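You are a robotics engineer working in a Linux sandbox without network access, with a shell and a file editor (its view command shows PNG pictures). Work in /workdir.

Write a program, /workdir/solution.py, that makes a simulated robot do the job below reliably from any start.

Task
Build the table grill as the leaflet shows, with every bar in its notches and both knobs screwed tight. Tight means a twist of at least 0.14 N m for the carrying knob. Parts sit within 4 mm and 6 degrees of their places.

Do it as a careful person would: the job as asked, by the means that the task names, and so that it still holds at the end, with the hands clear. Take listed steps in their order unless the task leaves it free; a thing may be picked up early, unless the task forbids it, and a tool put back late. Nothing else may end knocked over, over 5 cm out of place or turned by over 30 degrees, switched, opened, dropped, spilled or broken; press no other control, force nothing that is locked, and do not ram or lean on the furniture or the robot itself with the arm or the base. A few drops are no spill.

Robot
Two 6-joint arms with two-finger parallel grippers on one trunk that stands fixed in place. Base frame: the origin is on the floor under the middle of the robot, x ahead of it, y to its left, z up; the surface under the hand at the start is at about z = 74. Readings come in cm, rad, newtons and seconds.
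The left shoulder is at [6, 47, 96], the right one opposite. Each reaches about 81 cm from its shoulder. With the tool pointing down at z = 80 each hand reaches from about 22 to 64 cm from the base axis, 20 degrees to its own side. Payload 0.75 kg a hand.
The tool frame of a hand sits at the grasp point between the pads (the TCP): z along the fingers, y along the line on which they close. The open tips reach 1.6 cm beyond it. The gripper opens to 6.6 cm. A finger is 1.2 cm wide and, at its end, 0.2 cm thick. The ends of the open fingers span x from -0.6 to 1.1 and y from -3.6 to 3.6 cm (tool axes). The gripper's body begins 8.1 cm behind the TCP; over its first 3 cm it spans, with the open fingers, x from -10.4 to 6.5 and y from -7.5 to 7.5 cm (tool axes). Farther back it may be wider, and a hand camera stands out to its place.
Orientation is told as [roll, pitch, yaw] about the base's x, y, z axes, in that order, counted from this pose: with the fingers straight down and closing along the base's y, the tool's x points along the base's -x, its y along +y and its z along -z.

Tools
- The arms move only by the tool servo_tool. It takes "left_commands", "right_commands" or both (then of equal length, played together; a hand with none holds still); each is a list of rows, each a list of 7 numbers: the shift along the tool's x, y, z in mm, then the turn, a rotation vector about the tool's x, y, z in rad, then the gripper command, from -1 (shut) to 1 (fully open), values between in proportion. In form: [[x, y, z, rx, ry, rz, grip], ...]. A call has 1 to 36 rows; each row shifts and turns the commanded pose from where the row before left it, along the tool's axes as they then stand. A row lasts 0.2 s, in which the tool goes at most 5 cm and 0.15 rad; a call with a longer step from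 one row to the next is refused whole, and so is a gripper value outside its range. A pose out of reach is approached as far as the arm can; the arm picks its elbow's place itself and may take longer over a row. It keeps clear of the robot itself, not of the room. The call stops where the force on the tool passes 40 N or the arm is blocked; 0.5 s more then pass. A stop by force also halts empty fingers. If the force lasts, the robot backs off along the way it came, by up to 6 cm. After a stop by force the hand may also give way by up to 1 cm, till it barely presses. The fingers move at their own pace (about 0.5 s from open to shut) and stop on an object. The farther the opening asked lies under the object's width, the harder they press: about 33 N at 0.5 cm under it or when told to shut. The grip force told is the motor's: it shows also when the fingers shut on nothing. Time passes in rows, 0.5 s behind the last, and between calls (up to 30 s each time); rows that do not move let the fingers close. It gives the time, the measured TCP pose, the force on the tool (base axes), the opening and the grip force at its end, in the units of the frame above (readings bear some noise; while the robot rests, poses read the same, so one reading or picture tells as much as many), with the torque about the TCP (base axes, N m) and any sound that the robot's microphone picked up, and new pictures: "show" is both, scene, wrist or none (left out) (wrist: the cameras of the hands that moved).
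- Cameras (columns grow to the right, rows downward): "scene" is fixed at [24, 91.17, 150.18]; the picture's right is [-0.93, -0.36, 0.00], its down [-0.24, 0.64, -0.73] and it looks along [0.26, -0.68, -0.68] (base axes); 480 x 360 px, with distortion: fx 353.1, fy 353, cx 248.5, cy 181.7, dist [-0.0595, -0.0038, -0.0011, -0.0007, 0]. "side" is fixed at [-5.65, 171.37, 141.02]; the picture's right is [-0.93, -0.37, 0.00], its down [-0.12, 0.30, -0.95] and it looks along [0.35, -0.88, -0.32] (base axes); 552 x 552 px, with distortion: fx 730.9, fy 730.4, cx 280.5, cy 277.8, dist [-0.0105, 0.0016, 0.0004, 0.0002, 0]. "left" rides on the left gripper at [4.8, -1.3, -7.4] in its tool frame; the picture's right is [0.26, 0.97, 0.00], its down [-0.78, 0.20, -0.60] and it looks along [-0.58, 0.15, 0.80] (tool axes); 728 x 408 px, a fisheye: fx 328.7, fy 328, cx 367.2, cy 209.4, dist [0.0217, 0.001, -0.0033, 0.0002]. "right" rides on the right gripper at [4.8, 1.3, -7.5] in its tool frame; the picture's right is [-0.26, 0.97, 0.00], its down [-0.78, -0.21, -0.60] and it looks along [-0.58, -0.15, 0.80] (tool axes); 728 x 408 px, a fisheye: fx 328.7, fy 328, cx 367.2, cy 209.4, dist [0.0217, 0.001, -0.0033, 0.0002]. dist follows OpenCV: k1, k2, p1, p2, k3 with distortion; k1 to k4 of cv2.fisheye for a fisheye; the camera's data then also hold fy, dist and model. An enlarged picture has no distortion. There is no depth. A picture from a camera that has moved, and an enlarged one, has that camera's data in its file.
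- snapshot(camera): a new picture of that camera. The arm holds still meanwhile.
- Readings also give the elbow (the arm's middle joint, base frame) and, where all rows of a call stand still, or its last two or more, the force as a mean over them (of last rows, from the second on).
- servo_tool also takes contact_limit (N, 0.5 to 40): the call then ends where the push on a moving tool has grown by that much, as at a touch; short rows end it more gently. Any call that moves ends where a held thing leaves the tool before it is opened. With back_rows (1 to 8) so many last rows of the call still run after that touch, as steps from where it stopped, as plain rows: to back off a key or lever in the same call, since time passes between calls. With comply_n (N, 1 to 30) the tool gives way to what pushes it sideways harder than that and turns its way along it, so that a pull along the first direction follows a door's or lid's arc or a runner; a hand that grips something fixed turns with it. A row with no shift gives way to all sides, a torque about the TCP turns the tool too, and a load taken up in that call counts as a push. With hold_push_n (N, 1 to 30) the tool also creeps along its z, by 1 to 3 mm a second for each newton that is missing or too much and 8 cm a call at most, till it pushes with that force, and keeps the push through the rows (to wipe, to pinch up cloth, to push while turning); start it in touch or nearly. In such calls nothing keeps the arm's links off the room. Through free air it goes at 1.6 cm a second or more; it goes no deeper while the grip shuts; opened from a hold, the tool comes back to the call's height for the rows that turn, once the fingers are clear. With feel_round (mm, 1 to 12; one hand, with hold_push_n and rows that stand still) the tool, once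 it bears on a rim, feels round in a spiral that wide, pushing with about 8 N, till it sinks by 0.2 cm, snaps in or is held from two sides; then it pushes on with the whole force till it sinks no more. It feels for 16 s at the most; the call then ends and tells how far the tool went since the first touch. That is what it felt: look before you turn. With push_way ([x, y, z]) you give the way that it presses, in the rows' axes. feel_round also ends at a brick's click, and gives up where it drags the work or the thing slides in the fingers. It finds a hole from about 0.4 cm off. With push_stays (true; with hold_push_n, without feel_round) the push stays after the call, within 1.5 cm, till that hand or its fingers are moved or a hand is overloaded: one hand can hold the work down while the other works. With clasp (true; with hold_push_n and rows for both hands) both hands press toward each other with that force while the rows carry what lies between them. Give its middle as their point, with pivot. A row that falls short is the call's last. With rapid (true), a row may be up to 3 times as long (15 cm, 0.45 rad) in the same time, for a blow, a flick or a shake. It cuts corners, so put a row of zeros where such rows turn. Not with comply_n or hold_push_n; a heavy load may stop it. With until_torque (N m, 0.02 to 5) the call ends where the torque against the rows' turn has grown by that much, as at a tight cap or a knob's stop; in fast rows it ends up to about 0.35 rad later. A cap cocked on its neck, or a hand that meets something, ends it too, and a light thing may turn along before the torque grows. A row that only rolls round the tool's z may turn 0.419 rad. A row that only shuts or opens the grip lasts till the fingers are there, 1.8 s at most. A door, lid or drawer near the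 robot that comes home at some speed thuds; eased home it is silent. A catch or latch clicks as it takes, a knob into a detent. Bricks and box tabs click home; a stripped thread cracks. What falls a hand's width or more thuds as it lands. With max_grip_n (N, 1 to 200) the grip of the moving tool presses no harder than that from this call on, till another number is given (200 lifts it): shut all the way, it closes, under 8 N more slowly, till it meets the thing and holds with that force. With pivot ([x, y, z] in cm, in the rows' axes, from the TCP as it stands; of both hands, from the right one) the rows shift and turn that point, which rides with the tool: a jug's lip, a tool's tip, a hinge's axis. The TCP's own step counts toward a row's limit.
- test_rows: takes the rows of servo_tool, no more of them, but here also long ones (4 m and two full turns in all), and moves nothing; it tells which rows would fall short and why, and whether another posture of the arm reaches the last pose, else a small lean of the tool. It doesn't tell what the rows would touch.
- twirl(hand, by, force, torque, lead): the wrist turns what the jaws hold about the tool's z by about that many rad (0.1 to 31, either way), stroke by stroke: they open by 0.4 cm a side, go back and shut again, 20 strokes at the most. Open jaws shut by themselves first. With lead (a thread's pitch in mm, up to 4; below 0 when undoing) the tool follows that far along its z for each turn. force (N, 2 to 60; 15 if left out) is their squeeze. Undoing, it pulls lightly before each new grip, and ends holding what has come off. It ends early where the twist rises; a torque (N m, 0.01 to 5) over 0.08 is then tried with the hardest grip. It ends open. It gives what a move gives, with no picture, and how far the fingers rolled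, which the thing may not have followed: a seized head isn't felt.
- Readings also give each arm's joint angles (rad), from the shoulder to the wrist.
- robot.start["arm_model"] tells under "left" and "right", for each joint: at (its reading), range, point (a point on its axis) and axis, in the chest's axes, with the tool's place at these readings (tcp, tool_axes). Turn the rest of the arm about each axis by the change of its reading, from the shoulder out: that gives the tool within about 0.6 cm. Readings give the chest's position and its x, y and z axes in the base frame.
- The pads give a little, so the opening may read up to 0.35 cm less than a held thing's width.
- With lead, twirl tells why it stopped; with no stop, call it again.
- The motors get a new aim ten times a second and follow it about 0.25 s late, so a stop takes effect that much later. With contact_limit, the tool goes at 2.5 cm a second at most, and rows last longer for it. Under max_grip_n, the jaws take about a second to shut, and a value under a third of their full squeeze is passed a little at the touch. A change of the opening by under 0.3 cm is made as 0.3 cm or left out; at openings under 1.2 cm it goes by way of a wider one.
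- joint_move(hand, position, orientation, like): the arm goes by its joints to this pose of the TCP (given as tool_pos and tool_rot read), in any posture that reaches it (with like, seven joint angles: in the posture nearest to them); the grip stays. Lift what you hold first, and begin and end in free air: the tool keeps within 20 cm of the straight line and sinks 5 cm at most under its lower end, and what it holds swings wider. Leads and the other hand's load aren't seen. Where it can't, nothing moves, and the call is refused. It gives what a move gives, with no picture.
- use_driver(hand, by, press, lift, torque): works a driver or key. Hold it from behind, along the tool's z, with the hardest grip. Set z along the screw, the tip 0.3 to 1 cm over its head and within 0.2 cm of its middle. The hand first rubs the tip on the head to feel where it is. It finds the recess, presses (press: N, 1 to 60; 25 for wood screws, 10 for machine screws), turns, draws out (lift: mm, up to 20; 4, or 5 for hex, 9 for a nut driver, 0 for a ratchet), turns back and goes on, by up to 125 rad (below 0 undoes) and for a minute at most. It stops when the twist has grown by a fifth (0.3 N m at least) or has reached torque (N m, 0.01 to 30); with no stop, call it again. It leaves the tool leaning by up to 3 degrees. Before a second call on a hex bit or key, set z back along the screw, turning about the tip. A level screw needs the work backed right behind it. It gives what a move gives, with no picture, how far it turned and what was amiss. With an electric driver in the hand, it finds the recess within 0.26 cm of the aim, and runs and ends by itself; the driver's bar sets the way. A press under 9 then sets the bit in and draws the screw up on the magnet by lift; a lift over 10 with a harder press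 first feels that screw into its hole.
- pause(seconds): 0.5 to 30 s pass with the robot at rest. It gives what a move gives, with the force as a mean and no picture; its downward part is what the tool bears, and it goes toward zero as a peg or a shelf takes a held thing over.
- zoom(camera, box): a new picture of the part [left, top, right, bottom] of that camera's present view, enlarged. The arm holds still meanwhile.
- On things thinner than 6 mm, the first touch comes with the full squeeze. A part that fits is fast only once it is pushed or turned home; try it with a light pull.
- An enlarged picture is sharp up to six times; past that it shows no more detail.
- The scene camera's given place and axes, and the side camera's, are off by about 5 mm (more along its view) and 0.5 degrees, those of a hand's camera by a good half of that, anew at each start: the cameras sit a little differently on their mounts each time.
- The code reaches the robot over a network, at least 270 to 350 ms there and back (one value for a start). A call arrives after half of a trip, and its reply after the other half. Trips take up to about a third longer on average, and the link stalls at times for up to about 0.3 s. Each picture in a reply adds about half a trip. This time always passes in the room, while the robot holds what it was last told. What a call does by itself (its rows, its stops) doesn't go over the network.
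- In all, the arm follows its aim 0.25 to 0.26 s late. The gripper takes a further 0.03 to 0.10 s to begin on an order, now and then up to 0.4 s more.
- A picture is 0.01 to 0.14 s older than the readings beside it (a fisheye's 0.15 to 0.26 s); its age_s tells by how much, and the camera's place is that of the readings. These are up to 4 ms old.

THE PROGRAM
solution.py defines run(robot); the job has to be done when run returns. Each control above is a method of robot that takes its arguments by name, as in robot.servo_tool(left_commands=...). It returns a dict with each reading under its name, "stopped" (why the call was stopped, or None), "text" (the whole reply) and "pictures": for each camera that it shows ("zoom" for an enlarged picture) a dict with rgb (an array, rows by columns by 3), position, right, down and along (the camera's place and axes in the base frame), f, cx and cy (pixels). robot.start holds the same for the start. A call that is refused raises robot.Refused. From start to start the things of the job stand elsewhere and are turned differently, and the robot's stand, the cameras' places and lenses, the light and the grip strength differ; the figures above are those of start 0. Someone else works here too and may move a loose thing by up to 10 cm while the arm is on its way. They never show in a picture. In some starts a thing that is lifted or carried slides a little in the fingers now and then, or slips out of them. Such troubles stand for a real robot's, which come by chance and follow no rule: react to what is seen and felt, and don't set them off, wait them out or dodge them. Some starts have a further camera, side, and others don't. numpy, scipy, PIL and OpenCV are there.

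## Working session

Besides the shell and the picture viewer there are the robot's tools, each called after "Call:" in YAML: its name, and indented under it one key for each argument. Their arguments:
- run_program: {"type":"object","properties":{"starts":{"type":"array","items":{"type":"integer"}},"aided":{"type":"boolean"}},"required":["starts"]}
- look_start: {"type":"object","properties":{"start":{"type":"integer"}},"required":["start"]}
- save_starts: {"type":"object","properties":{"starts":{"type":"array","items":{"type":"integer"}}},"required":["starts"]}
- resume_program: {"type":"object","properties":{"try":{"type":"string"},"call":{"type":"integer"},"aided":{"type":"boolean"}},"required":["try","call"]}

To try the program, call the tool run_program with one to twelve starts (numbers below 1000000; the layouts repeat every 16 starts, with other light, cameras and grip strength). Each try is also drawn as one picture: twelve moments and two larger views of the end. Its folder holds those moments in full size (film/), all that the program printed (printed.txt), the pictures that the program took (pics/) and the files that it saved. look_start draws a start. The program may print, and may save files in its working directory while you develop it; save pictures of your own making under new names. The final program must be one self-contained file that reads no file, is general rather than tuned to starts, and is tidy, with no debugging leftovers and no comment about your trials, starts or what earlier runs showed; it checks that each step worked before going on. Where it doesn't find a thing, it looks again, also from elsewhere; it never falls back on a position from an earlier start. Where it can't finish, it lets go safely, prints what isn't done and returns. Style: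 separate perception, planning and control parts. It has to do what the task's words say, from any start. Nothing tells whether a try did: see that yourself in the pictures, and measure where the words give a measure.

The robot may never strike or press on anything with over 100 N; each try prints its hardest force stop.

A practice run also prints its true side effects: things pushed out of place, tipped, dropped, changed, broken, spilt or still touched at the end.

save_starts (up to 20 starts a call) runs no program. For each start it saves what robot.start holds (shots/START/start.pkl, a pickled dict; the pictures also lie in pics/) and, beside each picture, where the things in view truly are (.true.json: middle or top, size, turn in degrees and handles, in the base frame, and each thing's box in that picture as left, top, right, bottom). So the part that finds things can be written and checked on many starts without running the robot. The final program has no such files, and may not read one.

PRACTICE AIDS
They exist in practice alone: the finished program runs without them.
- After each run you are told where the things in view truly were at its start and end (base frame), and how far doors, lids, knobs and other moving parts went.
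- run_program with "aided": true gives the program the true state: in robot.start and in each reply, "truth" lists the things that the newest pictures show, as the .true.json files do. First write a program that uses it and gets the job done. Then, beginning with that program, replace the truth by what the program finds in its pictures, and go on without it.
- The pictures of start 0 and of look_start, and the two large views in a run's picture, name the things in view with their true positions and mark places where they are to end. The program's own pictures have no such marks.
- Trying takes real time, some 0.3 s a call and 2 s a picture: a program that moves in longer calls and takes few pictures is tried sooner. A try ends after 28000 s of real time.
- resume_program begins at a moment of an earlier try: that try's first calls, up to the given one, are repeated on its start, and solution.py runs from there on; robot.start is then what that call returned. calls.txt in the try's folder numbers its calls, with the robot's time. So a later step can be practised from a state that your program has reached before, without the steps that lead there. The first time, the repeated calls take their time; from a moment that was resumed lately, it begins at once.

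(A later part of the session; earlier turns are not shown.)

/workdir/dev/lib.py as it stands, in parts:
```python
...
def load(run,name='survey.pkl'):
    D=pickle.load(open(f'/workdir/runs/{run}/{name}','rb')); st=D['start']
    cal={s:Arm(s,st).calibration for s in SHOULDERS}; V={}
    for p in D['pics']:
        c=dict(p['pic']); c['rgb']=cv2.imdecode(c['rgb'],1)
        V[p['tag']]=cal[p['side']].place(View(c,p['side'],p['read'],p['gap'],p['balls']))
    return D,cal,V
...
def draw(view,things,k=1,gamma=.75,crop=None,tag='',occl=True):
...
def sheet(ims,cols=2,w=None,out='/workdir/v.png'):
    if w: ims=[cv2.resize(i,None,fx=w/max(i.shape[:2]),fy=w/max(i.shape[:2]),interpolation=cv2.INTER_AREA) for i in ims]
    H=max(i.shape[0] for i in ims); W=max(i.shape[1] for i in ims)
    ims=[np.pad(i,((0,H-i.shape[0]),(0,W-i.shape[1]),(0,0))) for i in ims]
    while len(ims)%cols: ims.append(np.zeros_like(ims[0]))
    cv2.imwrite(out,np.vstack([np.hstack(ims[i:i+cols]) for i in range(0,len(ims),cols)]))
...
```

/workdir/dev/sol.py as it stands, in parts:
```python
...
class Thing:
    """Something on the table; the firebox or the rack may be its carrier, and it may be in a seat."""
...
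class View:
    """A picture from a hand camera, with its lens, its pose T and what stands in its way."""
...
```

```bash
cd /workdir/dev; cat src/40_detect.py src/50_paths.py src/55_views.py; cat debug.py; cat ed.py; cat build.sh
```

```text
# ======================================================================================
# Perception: finding things by their colours on a map of the table
# ======================================================================================

CELL = 0.35
MAP_X, MAP_Y = np.arange(14, 88, CELL), np.arange(-78, 76, CELL)

# Ranges of log(red / green), log(blue / green) and log(green), counted from the table's own.
COLOURS = {
    "table": ((-0.08, 0.07), (-0.08, 0.07), (-1.2, 9)),
    "dark": ((0.06, 0.27), (0.02, 0.22), (-9, -0.45)),
    "steel": ((0.07, 0.40), (-0.03, 0.22), (-1.0, 9)),
    "white": ((0.07, 0.27), (0.02, 0.22), (-0.3, 9)),
    "wood": ((0.09, 0.65), (-0.48, 0.03), (-1.2, 9)),
    "blue": ((-9, 0.1), (0.22, 9), (-9, 9)),
    "red": ((0.62, 9), (-0.55, 0.15), (-9, 9)),
    "brass": ((0.1, 9), (-9, -0.45), (-9, 9)),
}
COLOUR_OF = {"brick": "wood", "cup": "brass", "gutter": "steel", "frame": "red", "bearer": "steel", "bar": "blue",
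             "back plate": "steel", "knob": "wood"}

# What the larger things look like from above: colour, height and rectangles (x0, x1, y0, y1).
PATCHES = {
    "firebox": [(colour, 3.2, [(-12.4, 12.4, -7, 8.4), (-2, 2, -11, -7)]) for colour in ("dark", "other")],
    "leaflet": [("white", 2.0, [(-21, 21, 1, 7)])],
    "rack": [("other", 0.5, [(-4.5, 4.5, -19.4, 2.1)]), ("wood", 2.2, [(-2.8, 2.8, -18.7, 2.1)]),
             ("red", 4.5, [(-6, 6, -4.8, 0.5)])],
}


def patches(kind, rest):
    if kind in PATCHES:
        return PATCHES[kind]
    corners = apply(rest, shape_of(kind).corners)
    (x0, y0, _), (x1, y1, top) = corners.min(0), corners.max(0)
    trim = 0.3 if kind in ("cup", "knob") else 0.1
    return [(COLOUR_OF[kind], 0.85 * top, [(x0 + trim, x1 - trim, y0 + trim, y1 - trim)])]


def stencil(rectangles, yaw):
    """Weights that add up to one over the turned rectangles and to minus one in a band round them."""
    half = int((np.hypot(*np.abs(rectangles).reshape(-1, 2, 2).max((0, 2))) + 2) / CELL)
    x, y = np.mgrid[-half:half + 1, -half:half + 1] * CELL
    u, v = math.cos(yaw) * x + math.sin(yaw) * y, math.cos(yaw) * y - math.sin(yaw) * x
    outside = np.min([np.maximum(np.maximum(x0 - u, u - x1), np.maximum(y0 - v, v - y1))
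                      for x0, x1, y0, y1 in rectangles], 0)
    inner, band = np.clip(0.5 - outside / CELL, 0, 1), np.clip(1.5 - np.abs(outside - 0.95) / CELL, 0, 1)
    return (inner / inner.sum() - 0.7 * band / band.sum()).astype("f4")


class Chart:
    """Some views laid over the table, with all that is already known painted out of them."""
    GRAIN = 4

    def __init__(self, views, known, table=None):
        self.views, self.known, self.ends, self.open, self.hues = views, [], [], [], []
        for view in views:
            pixels = np.stack(np.meshgrid(*[np.arange(self.GRAIN / 2, n, self.GRAIN) - 0.5 for n in view.size]), -1)
            rays = view.rays(pixels.reshape(-1, 2))
            ends = view.eye + rays * ((view.eye[2] - TABLE) / np.maximum(-rays[:, 2], 0.2))[:, None]
            shown = view.shows(ends) & ~STAND.hides(view.eye, ends) & (rays[:, 2] < -0.2)
            self.ends.append(ends)
            glare = cv2.resize((view.rgb[..., 1] > 243).astype("f4"), pixels.shape[1::-1], interpolation=cv2.INTER_AREA)
            self.open.append(cv2.erode(shown.reshape(glare.shape).astype("f4"), np.ones((5, 5))) * (1 - 0.7 * glare))
            logs = np.log(cv2.GaussianBlur(view.rgb.astype("f4"), (0, 0), 0.8) + 8)
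            hues = logs - logs[..., 1:2] * np.float32([1, 0, 1])
            self.hues.append(hues[..., [0, 2, 1]])
        for side in SHOULDERS:
            self.count_from_table([i for i, view in enumerate(views) if view.side == side])
        self.table = self.outline() if table is None else table
        for thing in known:
            self.paint_out(thing)

    def count_from_table(self, indices):
        """Takes the table's green, as this camera sees it, for the zero of the hues."""
        if indices:
            half = self.GRAIN // 2
            hues = np.concatenate([self.hues[i][half::self.GRAIN, half::self.GRAIN][self.open[i] > 0.5] for i in indices])
            green = hues[(hues[:, 0] + 0.6 * hues[:, 1] < -0.1) & (hues[:, 0] < 0) & (hues[:, 2] > 4.3)]
            for i in indices:
                self.hues[i] = self.hues[i] - (np.median(green, 0) if len(green) else np.float32([-0.15, -0.12, 5.3]))

    def paint_out(self, thing):
        self.known.append(thing)
        back = inv(thing.T)
        for view, ends, mask in zip(self.views, self.ends, self.open):
            mask[thing.shape.hides(apply(back, view.eye), apply(back, ends), 0.25).reshape(mask.shape)] = 0

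    def evidence(self, colour, height):
        """For each cell at this height, from 1 where it has the colour to -1 where it has not."""
        if colour == "other":
            return -self.evidence("table", height)
        cells = np.stack(np.meshgrid(MAP_X, MAP_Y, [TABLE + height], indexing="ij"), -1)[:, :, 0].astype("f4")
        low, high = np.float32(COLOURS[colour]).T
        total, weights = 0.0, 0.03
        for view, hues, mask in zip(self.views, self.hues, self.open):
            at = view.pixels(cells).astype("f4")
            seen = cv2.remap(hues, at, None, cv2.INTER_LINEAR)
            match = np.clip(0.5 + np.minimum(seen - low, high - seen) / np.float32([0.05, 0.05, 0.3]), 0, 1).prod(2)
            steep = (view.eye[2] - TABLE - height) / np.linalg.norm(cells - view.eye, axis=2)
            weight = cv2.remap(mask, (at + 0.5) / self.GRAIN - 0.5, None, cv2.INTER_NEAREST) * steep ** 4
            total, weights = total + weight * (2 * match - 1), weights + weight
        return (total / weights).astype("f4")

    def candidates(self, kind, rest, count):
        """The poses, with their scores, at which the map looks most like this kind of thing."""
        layers = [(np.where(self.table > 1.2, self.evidence(colour, height), np.float32(-1)), rectangles)
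                  for colour, height, rectangles in patches(kind, rest)]
        radius = shape_of(kind).radius
        yaws = np.arange(0, 2 * np.pi if kind in PATCHES else np.pi, min(0.4, 0.6 / radius))
        best, turn = np.full(layers[0][0].shape, -9, "f4"), np.zeros(layers[0][0].shape)
        for yaw in yaws:
            score = sum(cv2.filter2D(layer, -1, stencil(rectangles, yaw), borderType=cv2.BORDER_CONSTANT)
                        for layer, rectangles in layers) / (1.7 * len(layers))
            best, turn = np.maximum(best, score), np.where(score > best, yaw, turn)
        i, j = np.nonzero(best == ndimage.maximum_filter(best, 7))
        return [(best[i[n], j[n]], upright(MAP_X[i[n]], MAP_Y[j[n]], turn[i[n], j[n]]) @ rest)
                for n in np.argsort(-best[i, j])[:count]]

    def measure(self, shape, T, slack):
        """Fits a shape to the two views that show most of it; returns the better fit."""
        points = apply(T, shape.points[::1 + len(shape.points) // 60])
        worth = [view.shows(points, self.known).mean() ** 2 / np.linalg.norm(view.eye - points.mean(0)) for view in self.views]
        fits = [fit(shape, T, resting_freedom(shape, T, slack), [self.views[i]], self.known) for i in np.argsort(worth)[-2:]]
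        return max(fits, key=lambda seen: seen.share * min(1.0, seen.count / 40))

    def find(self, kind, count, rests=(UPRIGHT,), parts=(), slack=0.5):
        """Up to count things of a kind, each resting in one of these ways and bearing these (kind, pose) parts."""
        shape = shape_of(kind)
        if parts:
            shape = Shape(shape.solids + [solid.moved(T) for part, T in parts for solid in shape_of(part).solids], 0.6)
        rated, found = [], []
        for rest in rests:
            for score, T in self.candidates(kind, rest, count + 3):
                if score > (0.2 if kind in PATCHES else 0.35):
                    for flip in (0, np.pi) if kind == "firebox" else (0,):
                        seen = self.measure(shape, T @ upright(0, 0, flip, 0), slack)
                        if seen.share > 0.4:
                            rated.append((score + seen.share, laid_down(seen.T, rest)))
        for rating, T in sorted(rated, key=lambda pair: -pair[0]):
            thing = Thing(kind, T)
            if len(found) < count and rating > 0.85 and not any(overlap(thing, other) for other in self.known):
                for new in [thing] + [Thing(part, T @ seat, carrier=thing) for part, seat in parts]:
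                    self.paint_out(new)
                found.append(thing)
        return found

    def outline(self):
        """For each cell, how far it lies inside the table's outline."""
        labels = ndimage.label(ndimage.binary_opening(self.evidence("table", 0.0) > 0.1, iterations=2))[0]
        sizes = np.bincount(labels.ravel())
        cells = np.argwhere((labels > 0) & (sizes[labels] >= 0.1 * sizes[1:].max()))
        outline = cv2.fillConvexPoly(np.zeros(labels.shape, "u1"), cv2.convexHull(cells[:, ::-1].astype("i4")), 1)
        return ndimage.distance_transform_edt(np.pad(outline, 1))[1:-1, 1:-1] * CELL


def overlap(thing, other):
    """Whether a good part of a thing lies within another's bounds."""
    X = apply(inv(other.T) @ thing.T, thing.shape.points)
    return other.kind != "firebox" and ((X > other.shape.low - 0.1) & (X < other.shape.high + 0.1)).all(1).mean() > 0.15


def resting_freedom(shape, T, slack):
    """A resting thing may be off in the table's plane; the camera's error adds a little in the rest."""
    return freedom([slack, slack, 0.15], [0.005, 0.005, slack / max(shape.radius, 5.0)], pose(T[:3, :3].T, shape.centre))


def laid_down(T, rest, z=TABLE):
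    """The nearest pose in which a thing rests in the given way."""
    flat = T @ inv(rest)
    return upright(flat[0, 3], flat[1, 3], yaw_of(flat), z) @ rest


# ======================================================================================
# Planning: clearance, ways through free air, and viewpoints
# ======================================================================================

@dataclass
class Rig:
    """An arm as an obstacle: its opening, and points of what it holds in the tool's frame."""
    side: str
    gap: float = WIDE_OPEN
    load: np.ndarray = field(default_factory=lambda: np.zeros((0, 3)))

    def balls(self, q):
        held = apply(tool_pose(self.side, q), self.load)
        return np.r_[arm_balls(self.side, q, self.gap), np.c_[held, np.zeros(len(held))]]


def ball_gaps(balls, others):
    """How far each of the balls lies from the nearest of the others."""
    return (cdist(balls[:, :3], others[:, :3]) - others[:, 3]).min(1) - balls[:, 3]


class Obstacles:
    """The table, the robot's stand, some things, and balls that stand for the other arm."""

    def __init__(self, things, balls=()):
        self.bodies = [(thing.shape, inv(thing.T), thing.middle) for thing in things] + [(STAND, UPRIGHT, STAND.centre)]
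        self.balls = np.reshape(balls, (-1, 4))

    def clearance(self, balls, enough=3.0):
        """The least distance of a set of balls from anything, as far as it is under enough; or of each of many sets."""
        X, radii = balls[..., :3].reshape(-1, 3), balls[..., 3].ravel()
        gaps = np.minimum(enough, X[:, 2] - radii - TABLE)
        low, high = X.min(0) - radii.max() - enough, X.max(0) + radii.max() + enough
        for body, back, centre in self.bodies:
            if (centre + body.radius > low).all() and (centre - body.radius < high).all():
                local = X @ back[:3, :3].T + back[:3, 3]
                near = np.flatnonzero(np.maximum(body.low - local, local - body.high).max(1) - radii < gaps)
                if len(near):
                    gaps[near] = np.minimum(gaps[near], body.distance(local[near]) - radii[near])
        if len(self.balls):
            gaps = np.minimum(gaps, ball_gaps(balls.reshape(-1, 4), self.balls) - 1.0)
        return gaps.reshape(balls.shape[:-1]).min(-1)


def straight(side, A, B, step=1.0):
    """The postures along the straight way of the tool from A to B."""
    turn = rotvec(A[:3, :3].T @ B[:3, :3])
    n = 1 + int(max(np.linalg.norm(B[:3, 3] - A[:3, 3]), 20 * np.linalg.norm(turn)) / step)
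    return [joints_for(side, pose(A[:3, :3] @ rot(t * turn), A[:3, 3] + t * (B[:3, 3] - A[:3, 3])))
            for t in np.linspace(0, 1, n + 1)]


def sweep(a, b):
    """About how far the hand goes between two postures."""
    return float(np.linalg.norm((b - a) * [55, 55, 45, 20, 22, 12]))


def route(rig, start, goal, obstacles, margin=2.0):
    """A list of postures from start to goal that keeps clear of the obstacles, or None."""
    @lru_cache(None)
    def room(*q):
        return obstacles.clearance(rig.balls(np.array(q)), margin + 0.2)

    def free(a, b, widening=0.15):
        """A way may begin and end nearer to things than the margin, if it soon gets clear of them."""
        length = sweep(a, b)
        return all(room(*(a + t * (b - a))) >= min(margin, room(*a) - 0.15 + widening * t * length,
                                                   room(*b) - 0.15 + widening * (1 - t) * length)
                   for t in sorted(np.linspace(0, 1, 3 + int(length / 2))[1:-1], key=lambda t: abs(t - 0.5)))

    def raised(q):
        """The posture itself, and the ones above it that a free way leads to."""
        T, ways = tool_pose(rig.side, q), [[q]]
        inward = unit((SHOULDERS[rig.side] - T[:3, 3]) * [1, 1, 0])
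        for height in (4, 9, 15, 22):
            for back in (0, 3, 7):
                above = joints_for(rig.side, shifted(T, height * UP + back * inward))
                if joint_room(above) > 0 and room(*above) > min(margin, room(*q)) - 0.15 and free(ways[-1][-1], above, 0):
                    ways.append(ways[-1] + [above])
                    break
        return ways

    if free(start, goal):
        return [start, goal]
    pairs = sorted(itertools.product(raised(start), raised(goal)), key=lambda pair: len(pair[0]) + len(pair[1]))
    for up, down in pairs[1:]:
        if free(up[-1], down[-1]):
            return up + down[::-1]
    rng = np.random.default_rng(0)
    for attempt in range(150):
        up, down = pairs[rng.integers(len(pairs))]
        via = (up[-1] + down[-1]) / 2 + rng.normal(size=6) * [0.3, 0.3, 0.3, 0.3, 0.3, 0.6] * (0.5 + attempt / 75) - [0, 0.3, 0, 0, 0, 0]
        if joint_room(via) > 0 and room(*via) > margin and free(up[-1], via) and free(via, down[-1]):
            return up + [via] + down[::-1]
    return None


def filled(way):
    """A way of postures with more of them in between."""
    return [a + t * (b - a) for a, b in zip(way, way[1:]) for t in np.linspace(0, 1, 12)]


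def aimed(side, mount, eye, target, rolls=24):
    """The postures in which the camera is at the eye and sees the target between the open fingers."""
    ray = mount[:3, :3] @ unit([0.03 if side == "right" else -0.03, 0.1, 1.0])
    sight = unit(np.subtract(target, eye))
    R = rot(unit(np.cross(ray, sight)) * math.acos(np.clip(ray @ sight, -1, 1)))
    turns = [rot(sight * roll) @ R for roll in np.arange(rolls) * 2 * np.pi / rolls]
    postures = [joints_for(side, pose(R, eye - R @ mount[:3, 3])) for R in turns]
    return [q for q in postures if joint_room(q) > 0.08]


def bearing(azimuth, elevation):
    return np.array([math.cos(azimuth) * math.cos(elevation), math.sin(azimuth) * math.cos(elevation), math.sin(elevation)])


def information(thing, side, q, mount, gap, balls, others):
    """What the edges that a hand's camera would see of a thing tell about its pose."""
    tool, shape = tool_pose(side, q), thing.shape
    camera = inv(thing.T) @ tool @ mount
    index = shape.visible(camera[:3, 3])
    x, y, z = apply(inv(camera), shape.points[index]).T
    index = index[(np.abs(x) < 1.2 * z) & (np.abs(y) < 0.6 * z)]
    index = index[in_sight(apply(thing.T, shape.points[index]), tool, mount, gap, balls, others)]
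    rays = shape.points[index] - camera[:3, 3]
    normals = unit(np.cross(rays, shape.directions[index])) / np.linalg.norm(rays, axis=1, keepdims=True)
    J = np.c_[normals, np.cross(shape.points[index], normals)] / 0.008
    return J.T @ J


def viewpoints(side, mount, target, obstacles):
    """Free postures from which a hand's camera looks at a point."""
    for azimuth, elevation, distance in itertools.product(np.arange(0, 6.2, 0.35), (0.25, 0.5, 0.75, 1.05), (22, 30)):
        eye = target + distance * bearing(azimuth, elevation)
        if np.linalg.norm(eye - SHOULDERS[side]) < 70:
            natural = sorted(aimed(side, mount, eye, target, 16), key=lambda q: abs(q[3]) + abs(q[5]))
            yield from itertools.islice((q for q in natural[:4] if obstacles.clearance(arm_balls(side, q, WIDE_OPEN)) > 2.5), 1)


def best_viewpoint(watcher, worker, part, bench, obstacles):
    """The posture from which one arm best measures the part that the other holds over the grill."""
    balls, things = arm_balls(worker.side, worker.q, worker.gap), bench.but(part)
    known = np.diag([10.0] * 3 + [400.0] * 3) + 0.3 * information(
        part, worker.side, worker.q, worker.calibration.mount, round(worker.gap, 1), (), things)
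    corners = list(itertools.product(*np.c_[part.shape.low, part.shape.high]))
    marks = apply(bench.firebox.T, bench.firebox.shape.points[::12])
    mount = watcher.calibration.mount

    def doubt(q):
        total = known + information(part, watcher.side, q, mount, WIDE_OPEN, balls, things)
        shown = in_sight(marks, tool_pose(watcher.side, q), mount, WIDE_OPEN, balls, [part]).mean()
        return Fit(part.T, covariance=np.linalg.inv(total)).error_at(corners) / (0.2 + shown) * (1 + sweep(watcher.q, q) / 200)

    postures = list(viewpoints(watcher.side, mount, part.middle - UP, obstacles))
    if obstacles.clearance(arm_balls(watcher.side, watcher.q, WIDE_OPEN)) > 2.0:
        postures.append(watcher.q)
    if not postures:
        raise Trouble(f"there is no place from which to watch the {part.kind}")
    return min(postures, key=doubt)


def window(arm, part):
    """The part of an arm's picture that shows a part and enough of the grill round it."""
    x, y, z = apply(inv(arm.T @ arm.calibration.mount), part.shape.corners).T
    radius = np.hypot(x, y) + 1e-6
    pixels = np.c_[x, y] * (arm.focal * np.arctan2(radius, z) / radius)[:, None] + arm.picture_size / 2
    middle = (pixels.min(0) + pixels.max(0)) / 2
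    half = np.minimum(np.maximum(np.ptp(pixels, axis=0) / 2 + 25, 140), arm.picture_size / 2)
    middle = np.clip(middle, half, arm.picture_size - half)
    return np.r_[middle - half, middle + half]


def lookout(side, T, obstacles):
    """The posture from which the open hand looks at what it is going to grip at T."""
    for back, up in ((8, 3), (8, 6), (10, 0), (4, 6), (12, 6), (4, 3)):
        q = joints_for(side, shifted(T, up * UP - back * T[:3, 2]))
        if joint_room(q) > 0.02 and obstacles.clearance(arm_balls(side, q, WIDE_OPEN)) > 1.0:
            return q
    raise Trouble("there is no room to look before gripping")


# ---------------- development add-on ----------------
import pickle, time, traceback, os
np.set_printoptions(precision=2, suppress=True, linewidth=200)
import sys, types
sys.modules['sol'] = types.ModuleType('sol'); sys.modules['sol'].__dict__.update(globals())
for c in (Arm, Thing, Calibration, Fit): c.__module__ = 'sol'
class Rec:
    def __init__(s, robot):
        s.robot, s.Refused, s.start, s.clock, s.truth, s.calls, s.pic, s.text = robot, robot.Refused, robot.start, robot.start['clock'], [], 0, None, ''
    def __getattr__(s, k):
        f = getattr(s.robot, k)
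        def g(**kw):
            r = f(**kw); s.calls += 1; s.clock = r.get('clock', s.clock); s.text = r.get('text', '')
            if r.get('truth'): s.truth = r['truth']
            if k in ('snapshot', 'zoom'): s.pic = list(r['pictures'].values())[0]
            if r.get('stopped') or 'sound' in r or 'heard' in s.text: say('REPLY', k, r.get('stopped'), r.get('sound'))
            return r
        return g
R = J = None; LOG = []; MOVES = []; EVENTS = []; PICS = []
def say(*a, loud=False):
    line = '%4.0fs #%d ' % (R.clock, R.calls) + ' '.join(str(x) for x in a); LOG.append(line)
    open('log.txt', 'a').write(line + '\n')
    if loud: print(line)
def mm(A, B, c=(0, 0, 0)):
    C = pose(None, c); d = untwist(inv(A @ C) @ B @ C); return '[%.1f %.1f %.1f | %.1f %.1f %.1f]' % (*(10 * d[:3]), *np.degrees(d[3:]))
def hook(cls, name):
    def deco(f):
        old = getattr(cls, name); setattr(cls, name, lambda self, *a, **k: f(old, self, *a, **k))
    return deco
def state():
    return [(t.kind, t.T.copy(), t.seat is not None) for t in J.bench.things]
@hook(Control, 'picture')
def _(old, self, arm, window=None):
    v = old(self, arm, window); v.n = len(PICS); p = dict(R.pic); p['rgb'] = cv2.imencode('.png', p['rgb'])[1]
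    PICS.append(dict(pic=p, side=v.side, read=v.read, gap=arm.gap, balls=v.balls, T=v.T.copy(), mount=v.mount, things=state(), truth=R.truth, call=R.calls)); return v
@hook(Control, 'follow')
def _(old, self, paths, speed=4.0, free=True):
    b = {s: (self.arms[s].read.copy(), self.arms[s].bias.copy()) for s in paths}
    try: old(self, paths, speed, free)
    finally:
        for s in paths:
            a = self.arms[s]; MOVES.append(dict(side=s, before=b[s][0], bias=b[s][1], goal=paths[s][-1], q=a.q, read=a.read.copy(), u=a.command.copy(), way=a.way.copy(), free=free, held=a.held and a.held.kind, hold=a.hold, call=R.calls))
            if not free: say('  pushed', s, 'off', (10 * (a.T[:3, 3] - tool_pose(s, paths[s][-1])[:3, 3])).round(1), mm(tool_pose(s, paths[s][-1]), a.T))
@hook(Control, 'settle')
def _(old, self, arm, T, *a):
    n = R.calls; left = old(self, arm, T, *a); say('  settle %.1fmm in %d' % (10 * left, R.calls - n)); return left
@hook(Control, 'set_fingers')
def _(old, self, openings, force=200):
    old(self, openings, force)
    if min(openings.values()) == 0: say('  closed', [self.arms[s].gap for s in openings])
_fit = fit; FITS = []
def fit(shape, T0, free, views, others=(), tries=2):
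    seen = _fit(shape, T0, free, views, others, tries); FITS.append((getattr(views[0], 'n', -1), T0, seen, views[0].T.copy(), free)); return seen
@hook(Gauge, 'measure')
def _(old, self, part, free, near, far):
    FITS.clear(); T0 = part.T; before = state(); index = self.bench.things.index(part); best = old(self, part, free, near, far); c = part.shape.centre
    F = self.bench.firebox.T; seat = min((F @ s @ t for s in dict(STEPS)[part.kind] for t in grips_of(part.kind).turns), key=lambda T: np.linalg.norm((T - best.T)[:3] * [3, 3, 3, 1]))
    say('  gauge', near.n, far.n, 'anch %.2f/%d %.2f/%d' % tuple(x for f in FITS[:2] for x in (f[2].share, f[2].count)), *['%.2f/%d%s' % (f[2].share, f[2].count, mm(f[1], f[2].T, c)) for f in FITS[2:]], 'seat', mm(seat, best.T, c))
    EVENTS.append(dict(what='gauge', kind=part.kind, index=index, near=near.n, far=far.n, fits=list(FITS), before=before, after=state(), best=best, free=free)); return best
@hook(Job, 'locate')
def _(old, self, arm, thing):
    FITS.clear(); before = state()
    try: return old(self, arm, thing)
    finally:
        for n, T0, seen, _, _ in FITS[:3]: say('  locate', n, thing.kind, '%.2f/%d' % (seen.share, seen.count), mm(T0, seen.T, thing.shape.centre))
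        EVENTS.append(dict(what='locate', kind=thing.kind, index=self.bench.things.index(thing), fits=list(FITS), before=before, after=state()))
def checkpoint():
    pickle.dump(dict(arms=J.arms, things=J.bench.things, table=J.bench.table, seats=[[(i, j) for i, (k, ss) in enumerate(STEPS) for j, s in enumerate(ss) if s is t.seat] for t in J.bench.things]), open('state%d.pkl' % R.calls, 'wb'))
@hook(Job, 'carry_out')
def _(old, self, plan):
    g = plan.grip; checkpoint()
    say('==', plan.part.kind, plan.side, 'from', plan.part.T[:2, 3], 'to', 'seat' if plan.seat is not None else 'spot', (plan.goal if plan.seat is None else plan.seat)[:2, 3], 'tilt %.0f' % np.degrees(math.acos(min(1, -g[2, 2]))), 'tip', apply(g, FINGERTIP)); old(self, plan)
@hook(Job, 'drag')
def _(old, self, drag):
    checkpoint(); say('== drag', drag.path[0][:2, 3], '%.0f' % np.degrees(yaw_of(drag.path[0])), '->', drag.path[-1][:2, 3], '%.0f' % np.degrees(yaw_of(drag.path[-1]))); old(self, drag); say('  dragged', mm(drag.path[-1], self.bench.firebox.T))
@hook(Job, 'survey')
def _(old, self):
    if RESUME and R.start['clock'] > 0:
        S = pickle.load(open(RESUME, 'rb')); self.arms.update(S['arms']); self.bench.things, self.bench.table = S['things'], S['table']
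        for t, s in zip(S['things'], S['seats']): t.seat = STEPS[s[0][0]][1][s[0][1]] if s else None
        return
    old(self); say('survey', *['%s:%d' % (k, len(self.bench.all(k))) for k in MODELS if len(self.bench.all(k)) != dict((k, len(s)) for k, s in STEPS).get(k, 1)])
RESUME = None
def run(robot):
    global R, J
    R = Rec(robot); t0 = time.time()
    if not (RESUME and R.start['clock'] > 0): J = Job(R)
    else:
        J = Job.__new__(Job); J.control = Control.__new__(Control); J.control.robot = R; J.arms = J.control.arms = {}; J.bench = Bench([], None); J.gauge = Gauge(J.bench)
    try: J.build(); say('built', loud=True)
    except Exception as e:
        say('FAILED', repr(e), loud=True); say(*['%s:%d' % (f.name, f.lineno) for f in traceback.extract_tb(e.__traceback__) if f.name not in ('_', '<lambda>')], loud=True)
    pickle.dump(dict(pics=PICS, moves=MOVES, events=EVENTS), open('debug.pkl', 'wb')); print('real %.0f s' % (time.time() - t0))
def sub(f,a,b):
    f='/workdir/dev/'+(f if '/' in f or f.endswith('.py') else [p for p in __import__('glob').glob('src/%s*.py'%f,root_dir='/workdir/dev')][0])
    s=open(f).read(); assert s.count(a)==1,(f,s.count(a),a); open(f,'w').write(s.replace(a,b))
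#!/bin/bash
# usage: build.sh [extra files...]  -> /workdir/solution.py ; dev/sol.py is the same without extras
cd /workdir/dev; cat src/*.py > sol.py; cat src/*.py "$@" > ../solution.py; python3 -m py_compile ../solution.py && wc -l ../solution.py
```

```bash
cd /workdir; ls runs/; ls runs/015_start26 | head -40; cat runs/015_start26/log.txt | cut -c1-220 | tail -n 110; cat dev/lib.py
```

```text
002_start0
003_start0
004_start0
005_start3
006_start3
007_start3
008_start17
008_start3
008_start7
009_start3
010_start3
010_start4
011_start16
011_start17
011_start18
011_start19
011_start21
011_start23
011_start24
011_start25
011_start26
011_start27
011_start30
011_start31
012_start35
013_start3
014_start18
014_start23
014_start26
014_start3
015_start26
015_start3
calls.txt
debug.pkl
film
film.png
log.txt
pics
printed.txt
solution.py
state121.pkl
state178.pkl
state223.pkl
state290.pkl
state327.pkl
state46.pkl
state61.pkl
state77.pkl
state94.pkl
 245s #105   locate 26 firebox 0.62/572 [-0.1 -1.6 -0.3 | -0.1 -0.1 0.2]
 254s #110   settle 0.9mm in 2
 259s #113   settle 0.7mm in 2
 260s #114   closed [0.29, 1.92]
 266s #115   pushed left off [ 1.4  0.1 -5.2] [-0.5 -0.0 5.4 | -0.3 -0.2 0.6]
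 266s #115   pushed right off [-1.6 -2.8 -5.8] [3.6 -2.7 4.8 | 0.1 0.3 0.3]
 276s #121   locate 27 firebox 0.70/700 [-1.8 -0.7 -0.5 | -0.0 0.2 0.5]
 276s #121   dragged [-2.0 0.7 -0.5 | -0.0 0.2 -0.6]
 276s #121 == brick left from [33.24 11.75] to seat [-7.2  0. ] tilt 30 tip [-3.   0.   1.3]
 285s #123   locate 28 brick 0.87/132 [1.1 -0.1 -1.5 | -0.0 -0.4 -0.1]
 292s #127   settle 0.4mm in 1
 296s #129   settle 0.7mm in 1
 298s #130   closed [5.15]
 316s #137   gauge 30 29 anch 0.71/488 0.65/700 0.76/123[-0.9 -0.5 3.3 | 2.4 1.1 0.3] 0.40/134[-0.7 -0.4 -1.4 | -0.3 -0.2 0.2] seat [-2.5 -2.4 22.0 | 1.8 1.3 0.0]
 326s #143   settle 2.0mm in 4
 326s #145   gauge 32 31 anch 0.71/455 0.67/700 0.73/159[0.1 1.1 -1.5 | -1.9 -0.8 -0.1] 0.79/131[0.4 0.1 0.4 | -0.1 -0.4 -0.2] seat [0.1 0.7 10.3 | -1.9 -1.0 -0.7]
 330s #146   pushed left off [ 1.3 -2.3  6.4] [-5.3 1.3 -4.4 | 0.0 -0.5 0.0]
 334s #147   pushed left off [ 1.3 -2.6  6.7] [-5.7 1.2 -4.5 | 0.1 -0.6 0.1]
 334s #149   gauge 34 33 anch 0.64/465 0.66/700 0.83/148[-0.1 -0.1 1.5 | -0.1 -1.2 0.0] 0.87/107[0.1 -0.0 -0.3 | -0.2 -0.4 -0.2] seat [1.5 0.7 1.2 | -0.3 -2.1 -0.1]
 344s #155   settle 2.2mm in 4
 344s #157   gauge 36 35 anch 0.69/451 0.67/700 0.72/164[-0.1 -0.1 0.1 | -0.1 0.1 0.1] 0.78/133[0.1 0.1 -0.1 | -0.0 -0.2 -0.2] seat [-0.4 -0.3 9.1 | -0.2 -0.1 -0.0]
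 352s #162   settle 1.2mm in 4
 352s #164   gauge 38 37 anch 0.69/447 0.66/700 0.75/165[-0.8 0.0 0.0 | 0.2 -0.2 0.1] 0.77/132[0.6 -0.0 0.0 | -0.2 0.2 -0.1] seat [-0.0 -1.4 10.4 | -0.1 0.0 -0.1]
 359s #169   settle 1.4mm in 4
 359s #171   gauge 40 39 anch 0.73/432 0.67/700 0.75/162[-0.7 -0.0 -0.1 | -0.1 -0.2 0.2] 0.78/132[0.7 0.0 0.1 | 0.1 0.2 -0.2] seat [0.9 -1.0 11.3 | -0.1 -0.3 -0.1]
 363s #172   pushed left off [ 0.  -0.7  2.7] [-1.8 -0.0 -2.1 | -0.0 -0.0 0.1]
 363s #174   gauge 42 41 anch 0.70/442 0.67/700 0.82/128[-0.3 -0.0 -0.1 | 0.3 0.5 0.2] 0.91/113[0.4 0.0 0.1 | -0.3 -0.5 -0.2] seat [0.8 -0.1 -0.2 | 0.0 -0.1 -0.0]
 370s #178   gauge 44 43 anch 0.73/700 0.68/700 0.85/131[-0.8 -0.4 -0.5 | -0.0 0.3 0.3] 0.93/112[0.6 -0.1 0.2 | -0.4 -0.4 -0.0] seat [0.6 -0.6 -0.6 | -0.3 -0.2 0.2]
 370s #178 == brick left from [34.82 27.54] to seat [7.2 0. ] tilt 20 tip [0.  0.  1.3]
 378s #181   locate 45 brick 0.98/98 [0.2 -0.4 -1.7 | -0.0 0.0 -0.1]
 385s #185   settle 0.1mm in 1
 388s #187   settle 0.9mm in 1
 390s #188   closed [5.15]
 404s #193   gauge 47 46 anch 0.78/321 0.66/684 0.78/131[0.4 0.9 2.0 | -0.9 0.0 -0.1] 0.88/85[-0.1 -0.9 -0.4 | -0.3 -0.0 -0.0] seat [4.7 -1.8 23.6 | -1.6 -0.9 -0.0]
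 414s #199   settle 1.6mm in 4
 414s #201   gauge 49 48 anch 0.79/305 0.66/687 0.75/152[0.1 0.7 0.4 | -0.0 0.0 0.2] 0.88/84[-0.3 -0.7 -0.3 | -0.0 -0.1 -0.2] seat [0.4 -1.3 9.9 | -0.4 -0.3 -0.2]
 422s #206   settle 3.2mm in 4
 422s #208   gauge 51 50 anch 0.78/330 0.68/653 0.70/155[0.3 0.7 0.2 | 0.1 0.2 0.2] 0.88/85[-0.3 -0.7 -0.3 | 0.0 -0.2 -0.2] seat [-2.1 0.6 13.7 | 0.2 0.3 -0.2]
 430s #213   settle 2.1mm in 4
 430s #215   gauge 53 52 anch 0.76/307 0.68/674 0.74/152[0.3 0.8 0.3 | -0.0 0.2 0.2] 0.91/79[-0.1 -0.8 -0.2 | -0.3 -0.2 -0.2] seat [-0.2 -0.8 12.7 | -0.3 -0.0 -0.1]
 434s #216   pushed left off [-0.2 -1.1  5.6] [3.0 0.4 -4.9 | 0.2 0.3 0.1]
 437s #217   pushed left off [ 0.5 -0.5  5.7] [2.4 -0.4 -5.1 | 0.2 0.6 0.4]
 437s #219   gauge 55 54 anch 0.78/300 0.65/700 0.81/108[-0.0 0.7 -0.1 | 1.9 0.3 0.3] 0.92/85[0.1 -0.4 -0.3 | -0.1 -0.3 -0.3] seat [0.1 -0.4 0.4 | 1.4 0.7 -0.5]
 443s #223   gauge 57 56 anch 0.73/629 0.67/700 0.79/130[-0.1 0.4 -1.0 | -0.9 -0.7 0.5] 0.98/108[0.1 -0.5 -0.3 | -0.0 -0.1 -0.3] seat [0.1 -0.4 -0.9 | 0.5 -0.0 -0.3]
 443s #223 == brick left from [30.69 19.81] to seat [0. 0.] tilt 20 tip [-1.5  0.   1.3]
 451s #226   locate 58 brick 0.99/81 [-0.8 1.7 -2.4 | 0.0 -0.0 -0.1]
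 458s #230   settle 0.7mm in 1
 462s #232   settle 0.9mm in 1
 464s #233   closed [5.15]
 484s #239   gauge 60 59 anch 0.74/419 0.72/700 0.68/119[-0.7 1.3 0.9 | 0.3 0.5 -0.5] 0.95/66[0.7 -1.4 0.9 | -0.1 -0.3 0.2] seat [-1.6 -1.2 22.1 | -0.0 1.3 0.1]
 493s #245   settle 3.8mm in 4
 493s #247   gauge 62 61 anch 0.73/492 0.72/700 0.70/157[-0.6 1.3 -0.9 | 0.2 0.2 -0.2] 0.98/66[0.5 -1.4 0.9 | -0.6 -0.2 0.2] seat [3.0 -0.7 13.8 | -0.2 -0.4 0.1]
 501s #252   settle 2.0mm in 4
 501s #254   gauge 64 63 anch 0.75/486 0.71/700 0.72/154[-0.7 1.5 -1.1 | 0.5 0.2 -0.1] 0.92/75[0.8 -1.5 1.1 | -0.5 -0.2 0.2] seat [-0.2 1.5 12.3 | 0.2 -0.0 0.2]
 508s #259   settle 0.6mm in 4
 508s #261   gauge 66 65 anch 0.75/476 0.72/700 0.72/159[-0.7 1.5 -1.1 | 0.5 0.3 -0.2] 0.92/75[0.7 -1.5 1.1 | -0.5 -0.2 0.2] seat [-0.2 -0.2 10.9 | -0.1 0.1 0.3]
 512s #262   pushed left off [ 1.3 -1.3  5.2] [3.1 -1.3 -4.5 | 0.1 0.2 -0.1]
 512s #264   gauge 68 67 anch 0.76/445 0.72/700 0.75/144[-0.0 -0.2 0.4 | -0.1 -0.1 -0.1] 0.93/75[-0.0 0.2 -0.4 | 0.1 0.1 0.1] seat [1.5 1.4 2.3 | 0.1 -0.3 0.1]
 522s #270   settle 2.0mm in 4
 522s #272   gauge 70 69 anch 0.73/495 0.72/700 0.72/159[-0.6 1.5 -0.9 | 0.6 0.3 -0.2] 0.98/66[0.7 -1.5 1.1 | -0.6 -0.2 0.1] seat [1.6 -0.8 12.2 | -0.0 -0.1 -0.1]
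 530s #277   settle 2.5mm in 4
 530s #279   gauge 72 71 anch 0.75/496 0.72/700 0.69/148[-0.8 1.3 -1.2 | 0.4 0.2 -0.1] 0.98/66[0.7 -1.4 1.1 | -0.5 -0.3 0.2] seat [1.5 1.3 12.8 | -0.0 -0.4 0.1]
 534s #281   settle 0.3mm in 1
 534s #283   gauge 74 73 anch 0.75/482 0.72/700 0.72/159[-0.6 1.4 -1.0 | 0.6 0.2 -0.2] 0.98/66[0.7 -1.4 1.0 | -0.6 -0.2 0.2] seat [0.3 -0.0 10.9 | 0.1 0.1 -0.0]
 538s #284   pushed left off [0.2 0.2 2.2] [0.5 -0.2 -2.1 | 0.2 0.0 0.2]
 538s #286   gauge 76 75 anch 0.78/424 0.72/700 0.92/104[-0.1 0.0 0.3 | -0.1 0.0 -0.0] 0.94/75[0.0 0.0 -0.4 | 0.1 -0.0 0.1] seat [-0.3 0.2 -0.9 | 0.2 0.1 -0.1]
 543s #290   gauge 78 77 anch 0.74/700 0.73/700 0.92/126[-0.1 -0.1 0.3 | 0.0 -0.0 -0.0] 0.99/87[0.0 0.2 -0.3 | 0.1 0.0 0.0] seat [-0.3 0.3 -1.0 | 0.3 0.1 -0.1]
 543s #290 == cup right from [ 26.11 -28.01] to seat [ 0.  -9.1] tilt 10 tip [0.  0.  1.7]
 548s #292   locate 79 cup 0.44/120 [0.5 0.4 1.1 | -0.0 -0.0 0.1]
 554s #295   settle 1.3mm in 0
 556s #296   settle 0.6mm in 0
 558s #297   closed [3.1]
 582s #305   gauge 81 80 anch 0.63/486 0.71/700 0.83/127[1.3 0.9 -0.4 | -0.4 1.5 -0.0] 0.44/169[-1.4 -0.7 0.5 | 0.2 -1.6 -1.7] seat [0.6 2.0 27.0 | -0.2 -0.1 -1.8]
 592s #311   settle 0.6mm in 4
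 592s #313   gauge 83 82 anch 0.67/335 0.69/700 0.82/124[1.7 0.9 -0.6 | -0.2 0.8 -0.0] 0.44/151[-2.4 -0.4 0.6 | -1.0 -2.9 -1.5] seat [-1.2 0.4 14.6 | -1.6 -1.9 -1.4]
 600s #318   settle 0.8mm in 4
 600s #320   gauge 85 84 anch 0.68/304 0.70/700 0.78/127[2.0 0.5 -0.6 | -0.2 1.8 0.0] 0.48/146[-1.9 -0.5 0.5 | -0.1 -1.8 -0.8] seat [-0.4 -0.2 15.5 | -0.2 0.4 -0.7]
 604s #321   pushed right off [-0.1  0.3  3.7] [1.0 0.1 -3.6 | -0.0 0.4 -0.3]
 604s #323   gauge 87 86 anch 0.70/236 0.70/700 0.77/86[0.7 -0.3 -0.3 | -0.5 1.5 0.1] 0.46/154[-0.2 -0.2 1.0 | 1.9 0.6 -0.4] seat [0.1 -0.7 1.5 | 1.4 2.4 -0.1]
 609s #327   gauge 89 88 anch 0.69/700 0.71/700 0.79/104[-0.3 0.4 -1.5 | -0.3 -0.2 -0.0] 0.37/168[0.6 0.3 -0.5 | -2.3 0.1 -0.5] seat [0.2 0.0 -0.5 | -1.2 2.4 -0.6]
 609s #327 == gutter right from [ 42.98 -53.69] to seat [ 0.  -8.5] tilt 10 tip [0.  0.  0.7]
 618s #330   locate 90 gutter 0.69/304 [-3.0 0.0 2.2 | 0.1 -0.1 0.1]
 627s #335   settle 1.3mm in 2
 632s #338   settle 1.1mm in 2
 633s #339   closed [2.11]
 652s #345   gauge 92 91 anch 0.62/509 0.72/539 0.76/336[2.2 -0.2 -1.8 | -0.5 -0.3 -0.2] 0.57/293[0.6 0.5 -0.0 | -0.5 -0.1 0.1] seat [-4.5 5.3 30.6 | -0.3 1.0 -0.9]
 658s #348   settle 0.5mm in 1
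 658s #350   gauge 94 93 anch 0.66/414 0.76/565 0.63/317[-0.4 -0.1 -0.0 | 0.0 -0.1 -0.1] 0.56/290[0.1 0.1 -0.6 | -0.2 0.2 0.1] seat [-0.3 -0.6 13.7 | 0.1 0.0 0.0]
 666s #355   settle 1.0mm in 4
 666s #357   gauge 96 95 anch 0.67/427 0.76/567 0.62/318[-0.2 -0.1 0.4 | 0.2 -0.2 -0.2] 0.61/288[0.0 0.1 -0.4 | -0.2 0.1 0.2] seat [0.6 0.2 14.5 | 0.0 -0.1 0.3]
 670s #358   pushed right off [1.4 0.7 5.8] [2.4 -0.5 -5.5 | 0.1 0.2 -0.1]
 673s #359   pushed right off [2.6 0.8 7.7] [3.9 -0.5 -7.1 | 0.2 0.3 0.1]
 678s #360   pushed right off [4.9 1.2 7.5] [6.2 -0.9 -6.5 | 0.5 0.6 0.4]
 678s #362   gauge 98 97 anch 0.65/422 0.77/549 0.61/285[0.0 0.0 -0.5 | 0.1 -0.1 0.2] 0.61/288[-0.7 -0.0 0.2 | -0.0 0.0 0.2] seat [-5.3 -0.7 2.6 | -0.4 0.5 0.2]
 688s #368   settle 0.7mm in 4
 688s #370   gauge 100 99 anch 0.65/421 0.78/563 0.58/323[0.6 -0.3 -0.6 | -0.7 0.2 -0.2] 0.58/288[-0.2 0.3 0.4 | 1.0 -0.1 0.1] seat [-0.2 -0.6 14.2 | 0.1 0.0 0.1]
 692s #371   pushed right off [2.1 0.4 5. ] [3.0 -0.3 -4.5 | 0.0 0.3 0.2]
 692s #373   gauge 102 101 anch 0.68/405 0.77/553 0.61/284[0.2 -0.0 0.3 | 0.1 0.2 -0.1] 0.61/286[-0.7 0.1 0.1 | -0.3 0.1 0.1] seat [-2.6 -0.4 2.6 | -0.3 0.5 -0.1]
 702s #379   settle 1.0mm in 4
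 702s #381   gauge 104 103 anch 0.67/421 0.76/569 0.59/325[0.9 -0.2 -0.8 | -1.3 0.2 -0.1] 0.60/292[-0.3 -0.1 0.3 | -0.3 -0.2 0.1] seat [0.4 -1.0 14.0 | -1.6 0.0 -0.2]
 710s #386   settle 0.7mm in 4
 710s #388   gauge 106 105 anch 0.64/411 0.76/563 0.64/322[0.2 0.1 -0.6 | -0.9 0.0 -0.2] 0.59/293[-0.4 -0.2 0.6 | 0.6 -0.1 0.2] seat [-0.0 -0.1 14.4 | -0.4 -0.1 0.0]
 714s #389   pushed right off [1.4 0.6 4.9] [2.2 -0.3 -4.6 | 0.6 0.4 0.0]
 714s #391   gauge 108 107 anch 0.66/398 0.78/552 0.60/282[0.4 -0.1 -0.1 | 0.3 0.2 -0.1] 0.58/295[-0.2 0.1 0.2 | -0.1 -0.1 0.1] seat [-1.4 -0.6 2.7 | -0.3 0.5 0.1]
 722s #396   settle 0.4mm in 3
 722s #398   gauge 110 109 anch 0.64/422 0.76/560 0.65/318[0.3 0.0 -0.5 | -1.0 -0.1 -0.3] 0.61/294[-0.5 -0.1 0.5 | 0.9 -0.1 0.3] seat [-0.4 0.0 14.4 | 0.0 -0.0 0.0]
 726s #399   pushed right off [1.1 0.8 5.1] [2.0 -0.5 -4.8 | 0.4 0.4 0.0]
 726s #401   gauge 112 111 anch 0.65/391 0.77/547 0.62/281[0.7 0.1 -0.2 | -0.8 0.1 -0.1] 0.61/296[-0.6 -0.1 0.5 | 0.7 -0.0 0.2] seat [-1.0 -1.0 2.8 | -0.5 0.6 0.0]
 726s #401 FAILED Trouble('the gutter does not go into its seat')
 726s #401 run:2062 build:1964 carry_out:1910 seat:1892
import pickle,numpy as np,cv2,time,glob,os,sys
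from sol import *
np.set_printoptions(precision=2,suppress=True,linewidth=200)
def load(run,name='survey.pkl'):
    D=pickle.load(open(f'/workdir/runs/{run}/{name}','rb')); st=D['start']
    cal={s:Arm(s,st).calibration for s in SHOULDERS}; V={}
    for p in D['pics']:
        c=dict(p['pic']); c['rgb']=cv2.imdecode(c['rgb'],1)
        V[p['tag']]=cal[p['side']].place(View(c,p['side'],p['read'],p['gap'],p['balls']))
    return D,cal,V
NAMES={'grill firebox':'firebox','fire brick':'brick','end frame':'frame','notched bearer':'bearer','grill bar':'bar','grease cup':'cup','grease gutter':'gutter'}
def truth_things(truth):
    out=[]
    for t in truth:
        k=NAMES[t['name']]; yaw=np.radians(t['yaw'])
        if k!='firebox' and t['size'][1]>t['size'][0]+.5: yaw+=np.pi/2
        T=upright(*t['centre'][:2],yaw,t['centre'][2]-t['size'][2]/2 if k in('frame','bearer') else TABLE)
        if k=='firebox': T=T@pose(None,(0,1.26,0))
        out.append(Thing(k,T))
    return out
def layout(s): return truth_things(pickle.load(open('/workdir/dev/layouts.pkl','rb'))[s%16])
def draw(view,things,k=1,gamma=.75,crop=None,tag='',occl=True):
    im=(255*(view.rgb[:,:,::-1]/255.)**gamma).astype('u1'); im=cv2.resize(im,None,fx=k,fy=k,interpolation=cv2.INTER_CUBIC); P=[]
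    for i,t in enumerate(things):
        idx=t.shape.visible(apply(inv(t.T),view.eye)); X=apply(t.T,t.shape.points[idx])
        X=X[view.shows(X,[o for o in things if o is not t] if occl else [])]
        px=(view.pixels(X)+.5)*k-.5; P.append(px)
        for p in px: cv2.circle(im,(int(p[0]*16),int(p[1]*16)),10,[(0,0,255),(0,255,255),(255,0,255),(255,255,0)][i%4],-1,cv2.LINE_AA,4)
    if crop is not None and len(P[crop]):
        lo=np.maximum(P[crop].min(0)-30,0).astype(int); hi=(P[crop].max(0)+30).astype(int); im=im[lo[1]:hi[1],lo[0]:hi[0]].copy()
    cv2.putText(im,tag,(4,16),0,.55,(0,255,255),1); return im
def sheet(ims,cols=2,w=None,out='/workdir/v.png'):
    if w: ims=[cv2.resize(i,None,fx=w/max(i.shape[:2]),fy=w/max(i.shape[:2]),interpolation=cv2.INTER_AREA) for i in ims]
    H=max(i.shape[0] for i in ims); W=max(i.shape[1] for i in ims)
    ims=[np.pad(i,((0,H-i.shape[0]),(0,W-i.shape[1]),(0,0))) for i in ims]
    while len(ims)%cols: ims.append(np.zeros_like(ims[0]))
    cv2.imwrite(out,np.vstack([np.hstack(ims[i:i+cols]) for i in range(0,len(ims),cols)]))
def off(A,B): d=untwist(inv(A)@B); return np.r_[10*d[:3],np.degrees(d[3:])]
def calibrated(run):
    s=int(run.split('start')[1]); D,cal,V=load(run); L=layout(s); fb=[t for t in L if t.kind=='firebox'][0]
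    for side in cal: cal[side].measure_mount([v for k,v in V.items() if v.side==side and k[0]=='S'][:4])
    S=[]
    for k,v in V.items():
        cal[v.side].place(v)
        if k[0]=='C' or k in('Sl5','Sr5'):
            S.append((v,fit(shape_of('firebox'),fb.T,np.c_[freedom(.8,.03),freedom(.2,.02,inv(fb.T)@v.T)],[v],tries=3)))
    fb.T=calibrate(cal,S)
    for v in V.values(): cal[v.side].place(v)
    return D,cal,V,L
def ground(v,px,z=TABLE):
    r=v.rays(np.atleast_2d(px).astype(float)); return v.eye+r*((z-v.eye[2])/r[:,2])[:,None]
RUNS=sorted(os.path.basename(os.path.dirname(p)) for p in glob.glob('/workdir/runs/01[01]_*/survey.pkl'))
def cached(run):
    f=f'/workdir/runs/{run}/cal.pkl'
    if not os.path.exists(f):
        D,cal,V,L=calibrated(run); pickle.dump(({s:(c.measured_mount,c.errors) for s,c in cal.items()},[t.T for t in L if t.kind=='firebox'][0]),open(f,'wb'))
    D,cal,V=load(run); c,T=pickle.load(open(f,'rb')); L=layout(int(run.split('start')[1]))
    for s in cal: cal[s].measured_mount,cal[s].errors=c[s]
    for v in V.values(): cal[v.side].place(v)
    return D,cal,V,L,T
COL={'firebox':(60,60,60),'brick':(90,170,220),'frame':(0,0,220),'bearer':(120,120,120),'bar':(200,50,0),'cup':(0,200,200),'gutter':(150,150,0),'knob':(20,70,140),'rack':(150,200,230),'leaflet':(255,255,255),'back plate':(160,100,160)}
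def plan_view(things,table=None,k=3.6,tag='',ghosts=()):
    im=np.full((int(72*k),int(140*k),3),235,'u1'); P=lambda x,y:(int((68-y)*k*16),int((86-x)*k*16))
    if table is not None:
        for c in cv2.findContours((table>0).astype('u1'),cv2.RETR_EXTERNAL,cv2.CHAIN_APPROX_SIMPLE)[0]:
            cv2.fillPoly(im,[np.array([P(MAP_X[p[0][1]],MAP_Y[p[0][0]]) for p in c])],(200,225,200),cv2.LINE_AA,4)
    for sy in (47,-47): cv2.circle(im,P(6,sy),int(59*k*16),(170,170,170),1,cv2.LINE_AA,4)
    for x in (20,30,40,50,60,70): cv2.putText(im,str(x),(0,P(x,0)[1]//16),0,.3,(0,0,0))
    for t in sorted(things,key=lambda t:t.kind not in('rack','firebox')):
        for s in t.shape.solids: cv2.fillConvexPoly(im,cv2.convexHull(np.array([P(*p[:2]) for p in apply(t.T,np.r_[s.a,s.b])])),COL[t.kind],cv2.LINE_AA,4)
    for t in ghosts:
        cv2.polylines(im,[cv2.convexHull(np.array([P(*p[:2]) for p in apply(t.T,t.shape.corners)]))],True,(0,0,255),1,cv2.LINE_AA,4)
    cv2.putText(im,tag,(30,14),0,.5,(0,0,255)); cv2.rectangle(im,(0,0),(im.shape[1]-1,im.shape[0]-1),(0,0,0)); return im
def found(run): return pickle.load(open(f'/workdir/runs/{run}/found.pkl','rb'))
```

View /workdir/start0/pics/000_scene.png

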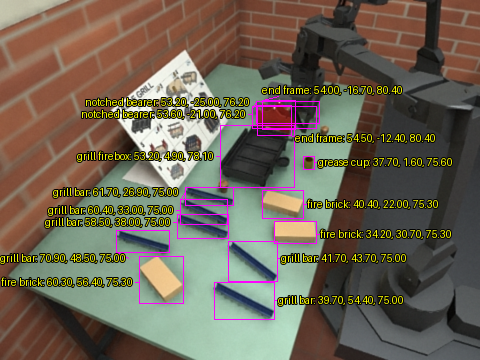

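```bash
cd /workdir/dev; cat >> lib.py <<'E'
def dbg(run):
    D=pickle.load(open(f'/workdir/runs/{run}/debug.pkl','rb')); return D
def dview(D,n):
    p=D['pics'][n]; c=dict(p['pic']); c['rgb']=cv2.imdecode(c['rgb'],1)
    v=View(c,p['side'],p['read'],p['gap'],p['balls']); v.T,v.mount=p['T'].copy(),p['mount']; v.n=n; return v
def gauge_event(D,n):
    """views (near, far) placed as they were fitted, things after, index of the part"""
    e=[e for e in D['events'] if e['what']=='gauge' and n in (e['near'],e['far'])][0]
    near,far=dview(D,e['near']),dview(D,e['far']); far.T=e['fits'][2][3]
    return near,far,[Thing(k,T) for k,T,s in e['after']],e['index'],e
E
cat > g1.py <<'E'
from lib import *
run=sys.argv[1]; D=dbg(run); ims=[]
for n in map(int,sys.argv[2:]):
    near,far,things,i,e=gauge_event(D,n)
    for v in (near,far):
        k=2 if v.lens is not None else 1.5
        ims.append(draw(v,things,k,crop=i,tag=str(v.n)))
sheet(ims,2,700)
E
export OMP_NUM_THREADS=1; python3 g1.py 015_start26 89 112
```

```text
(no output)
```

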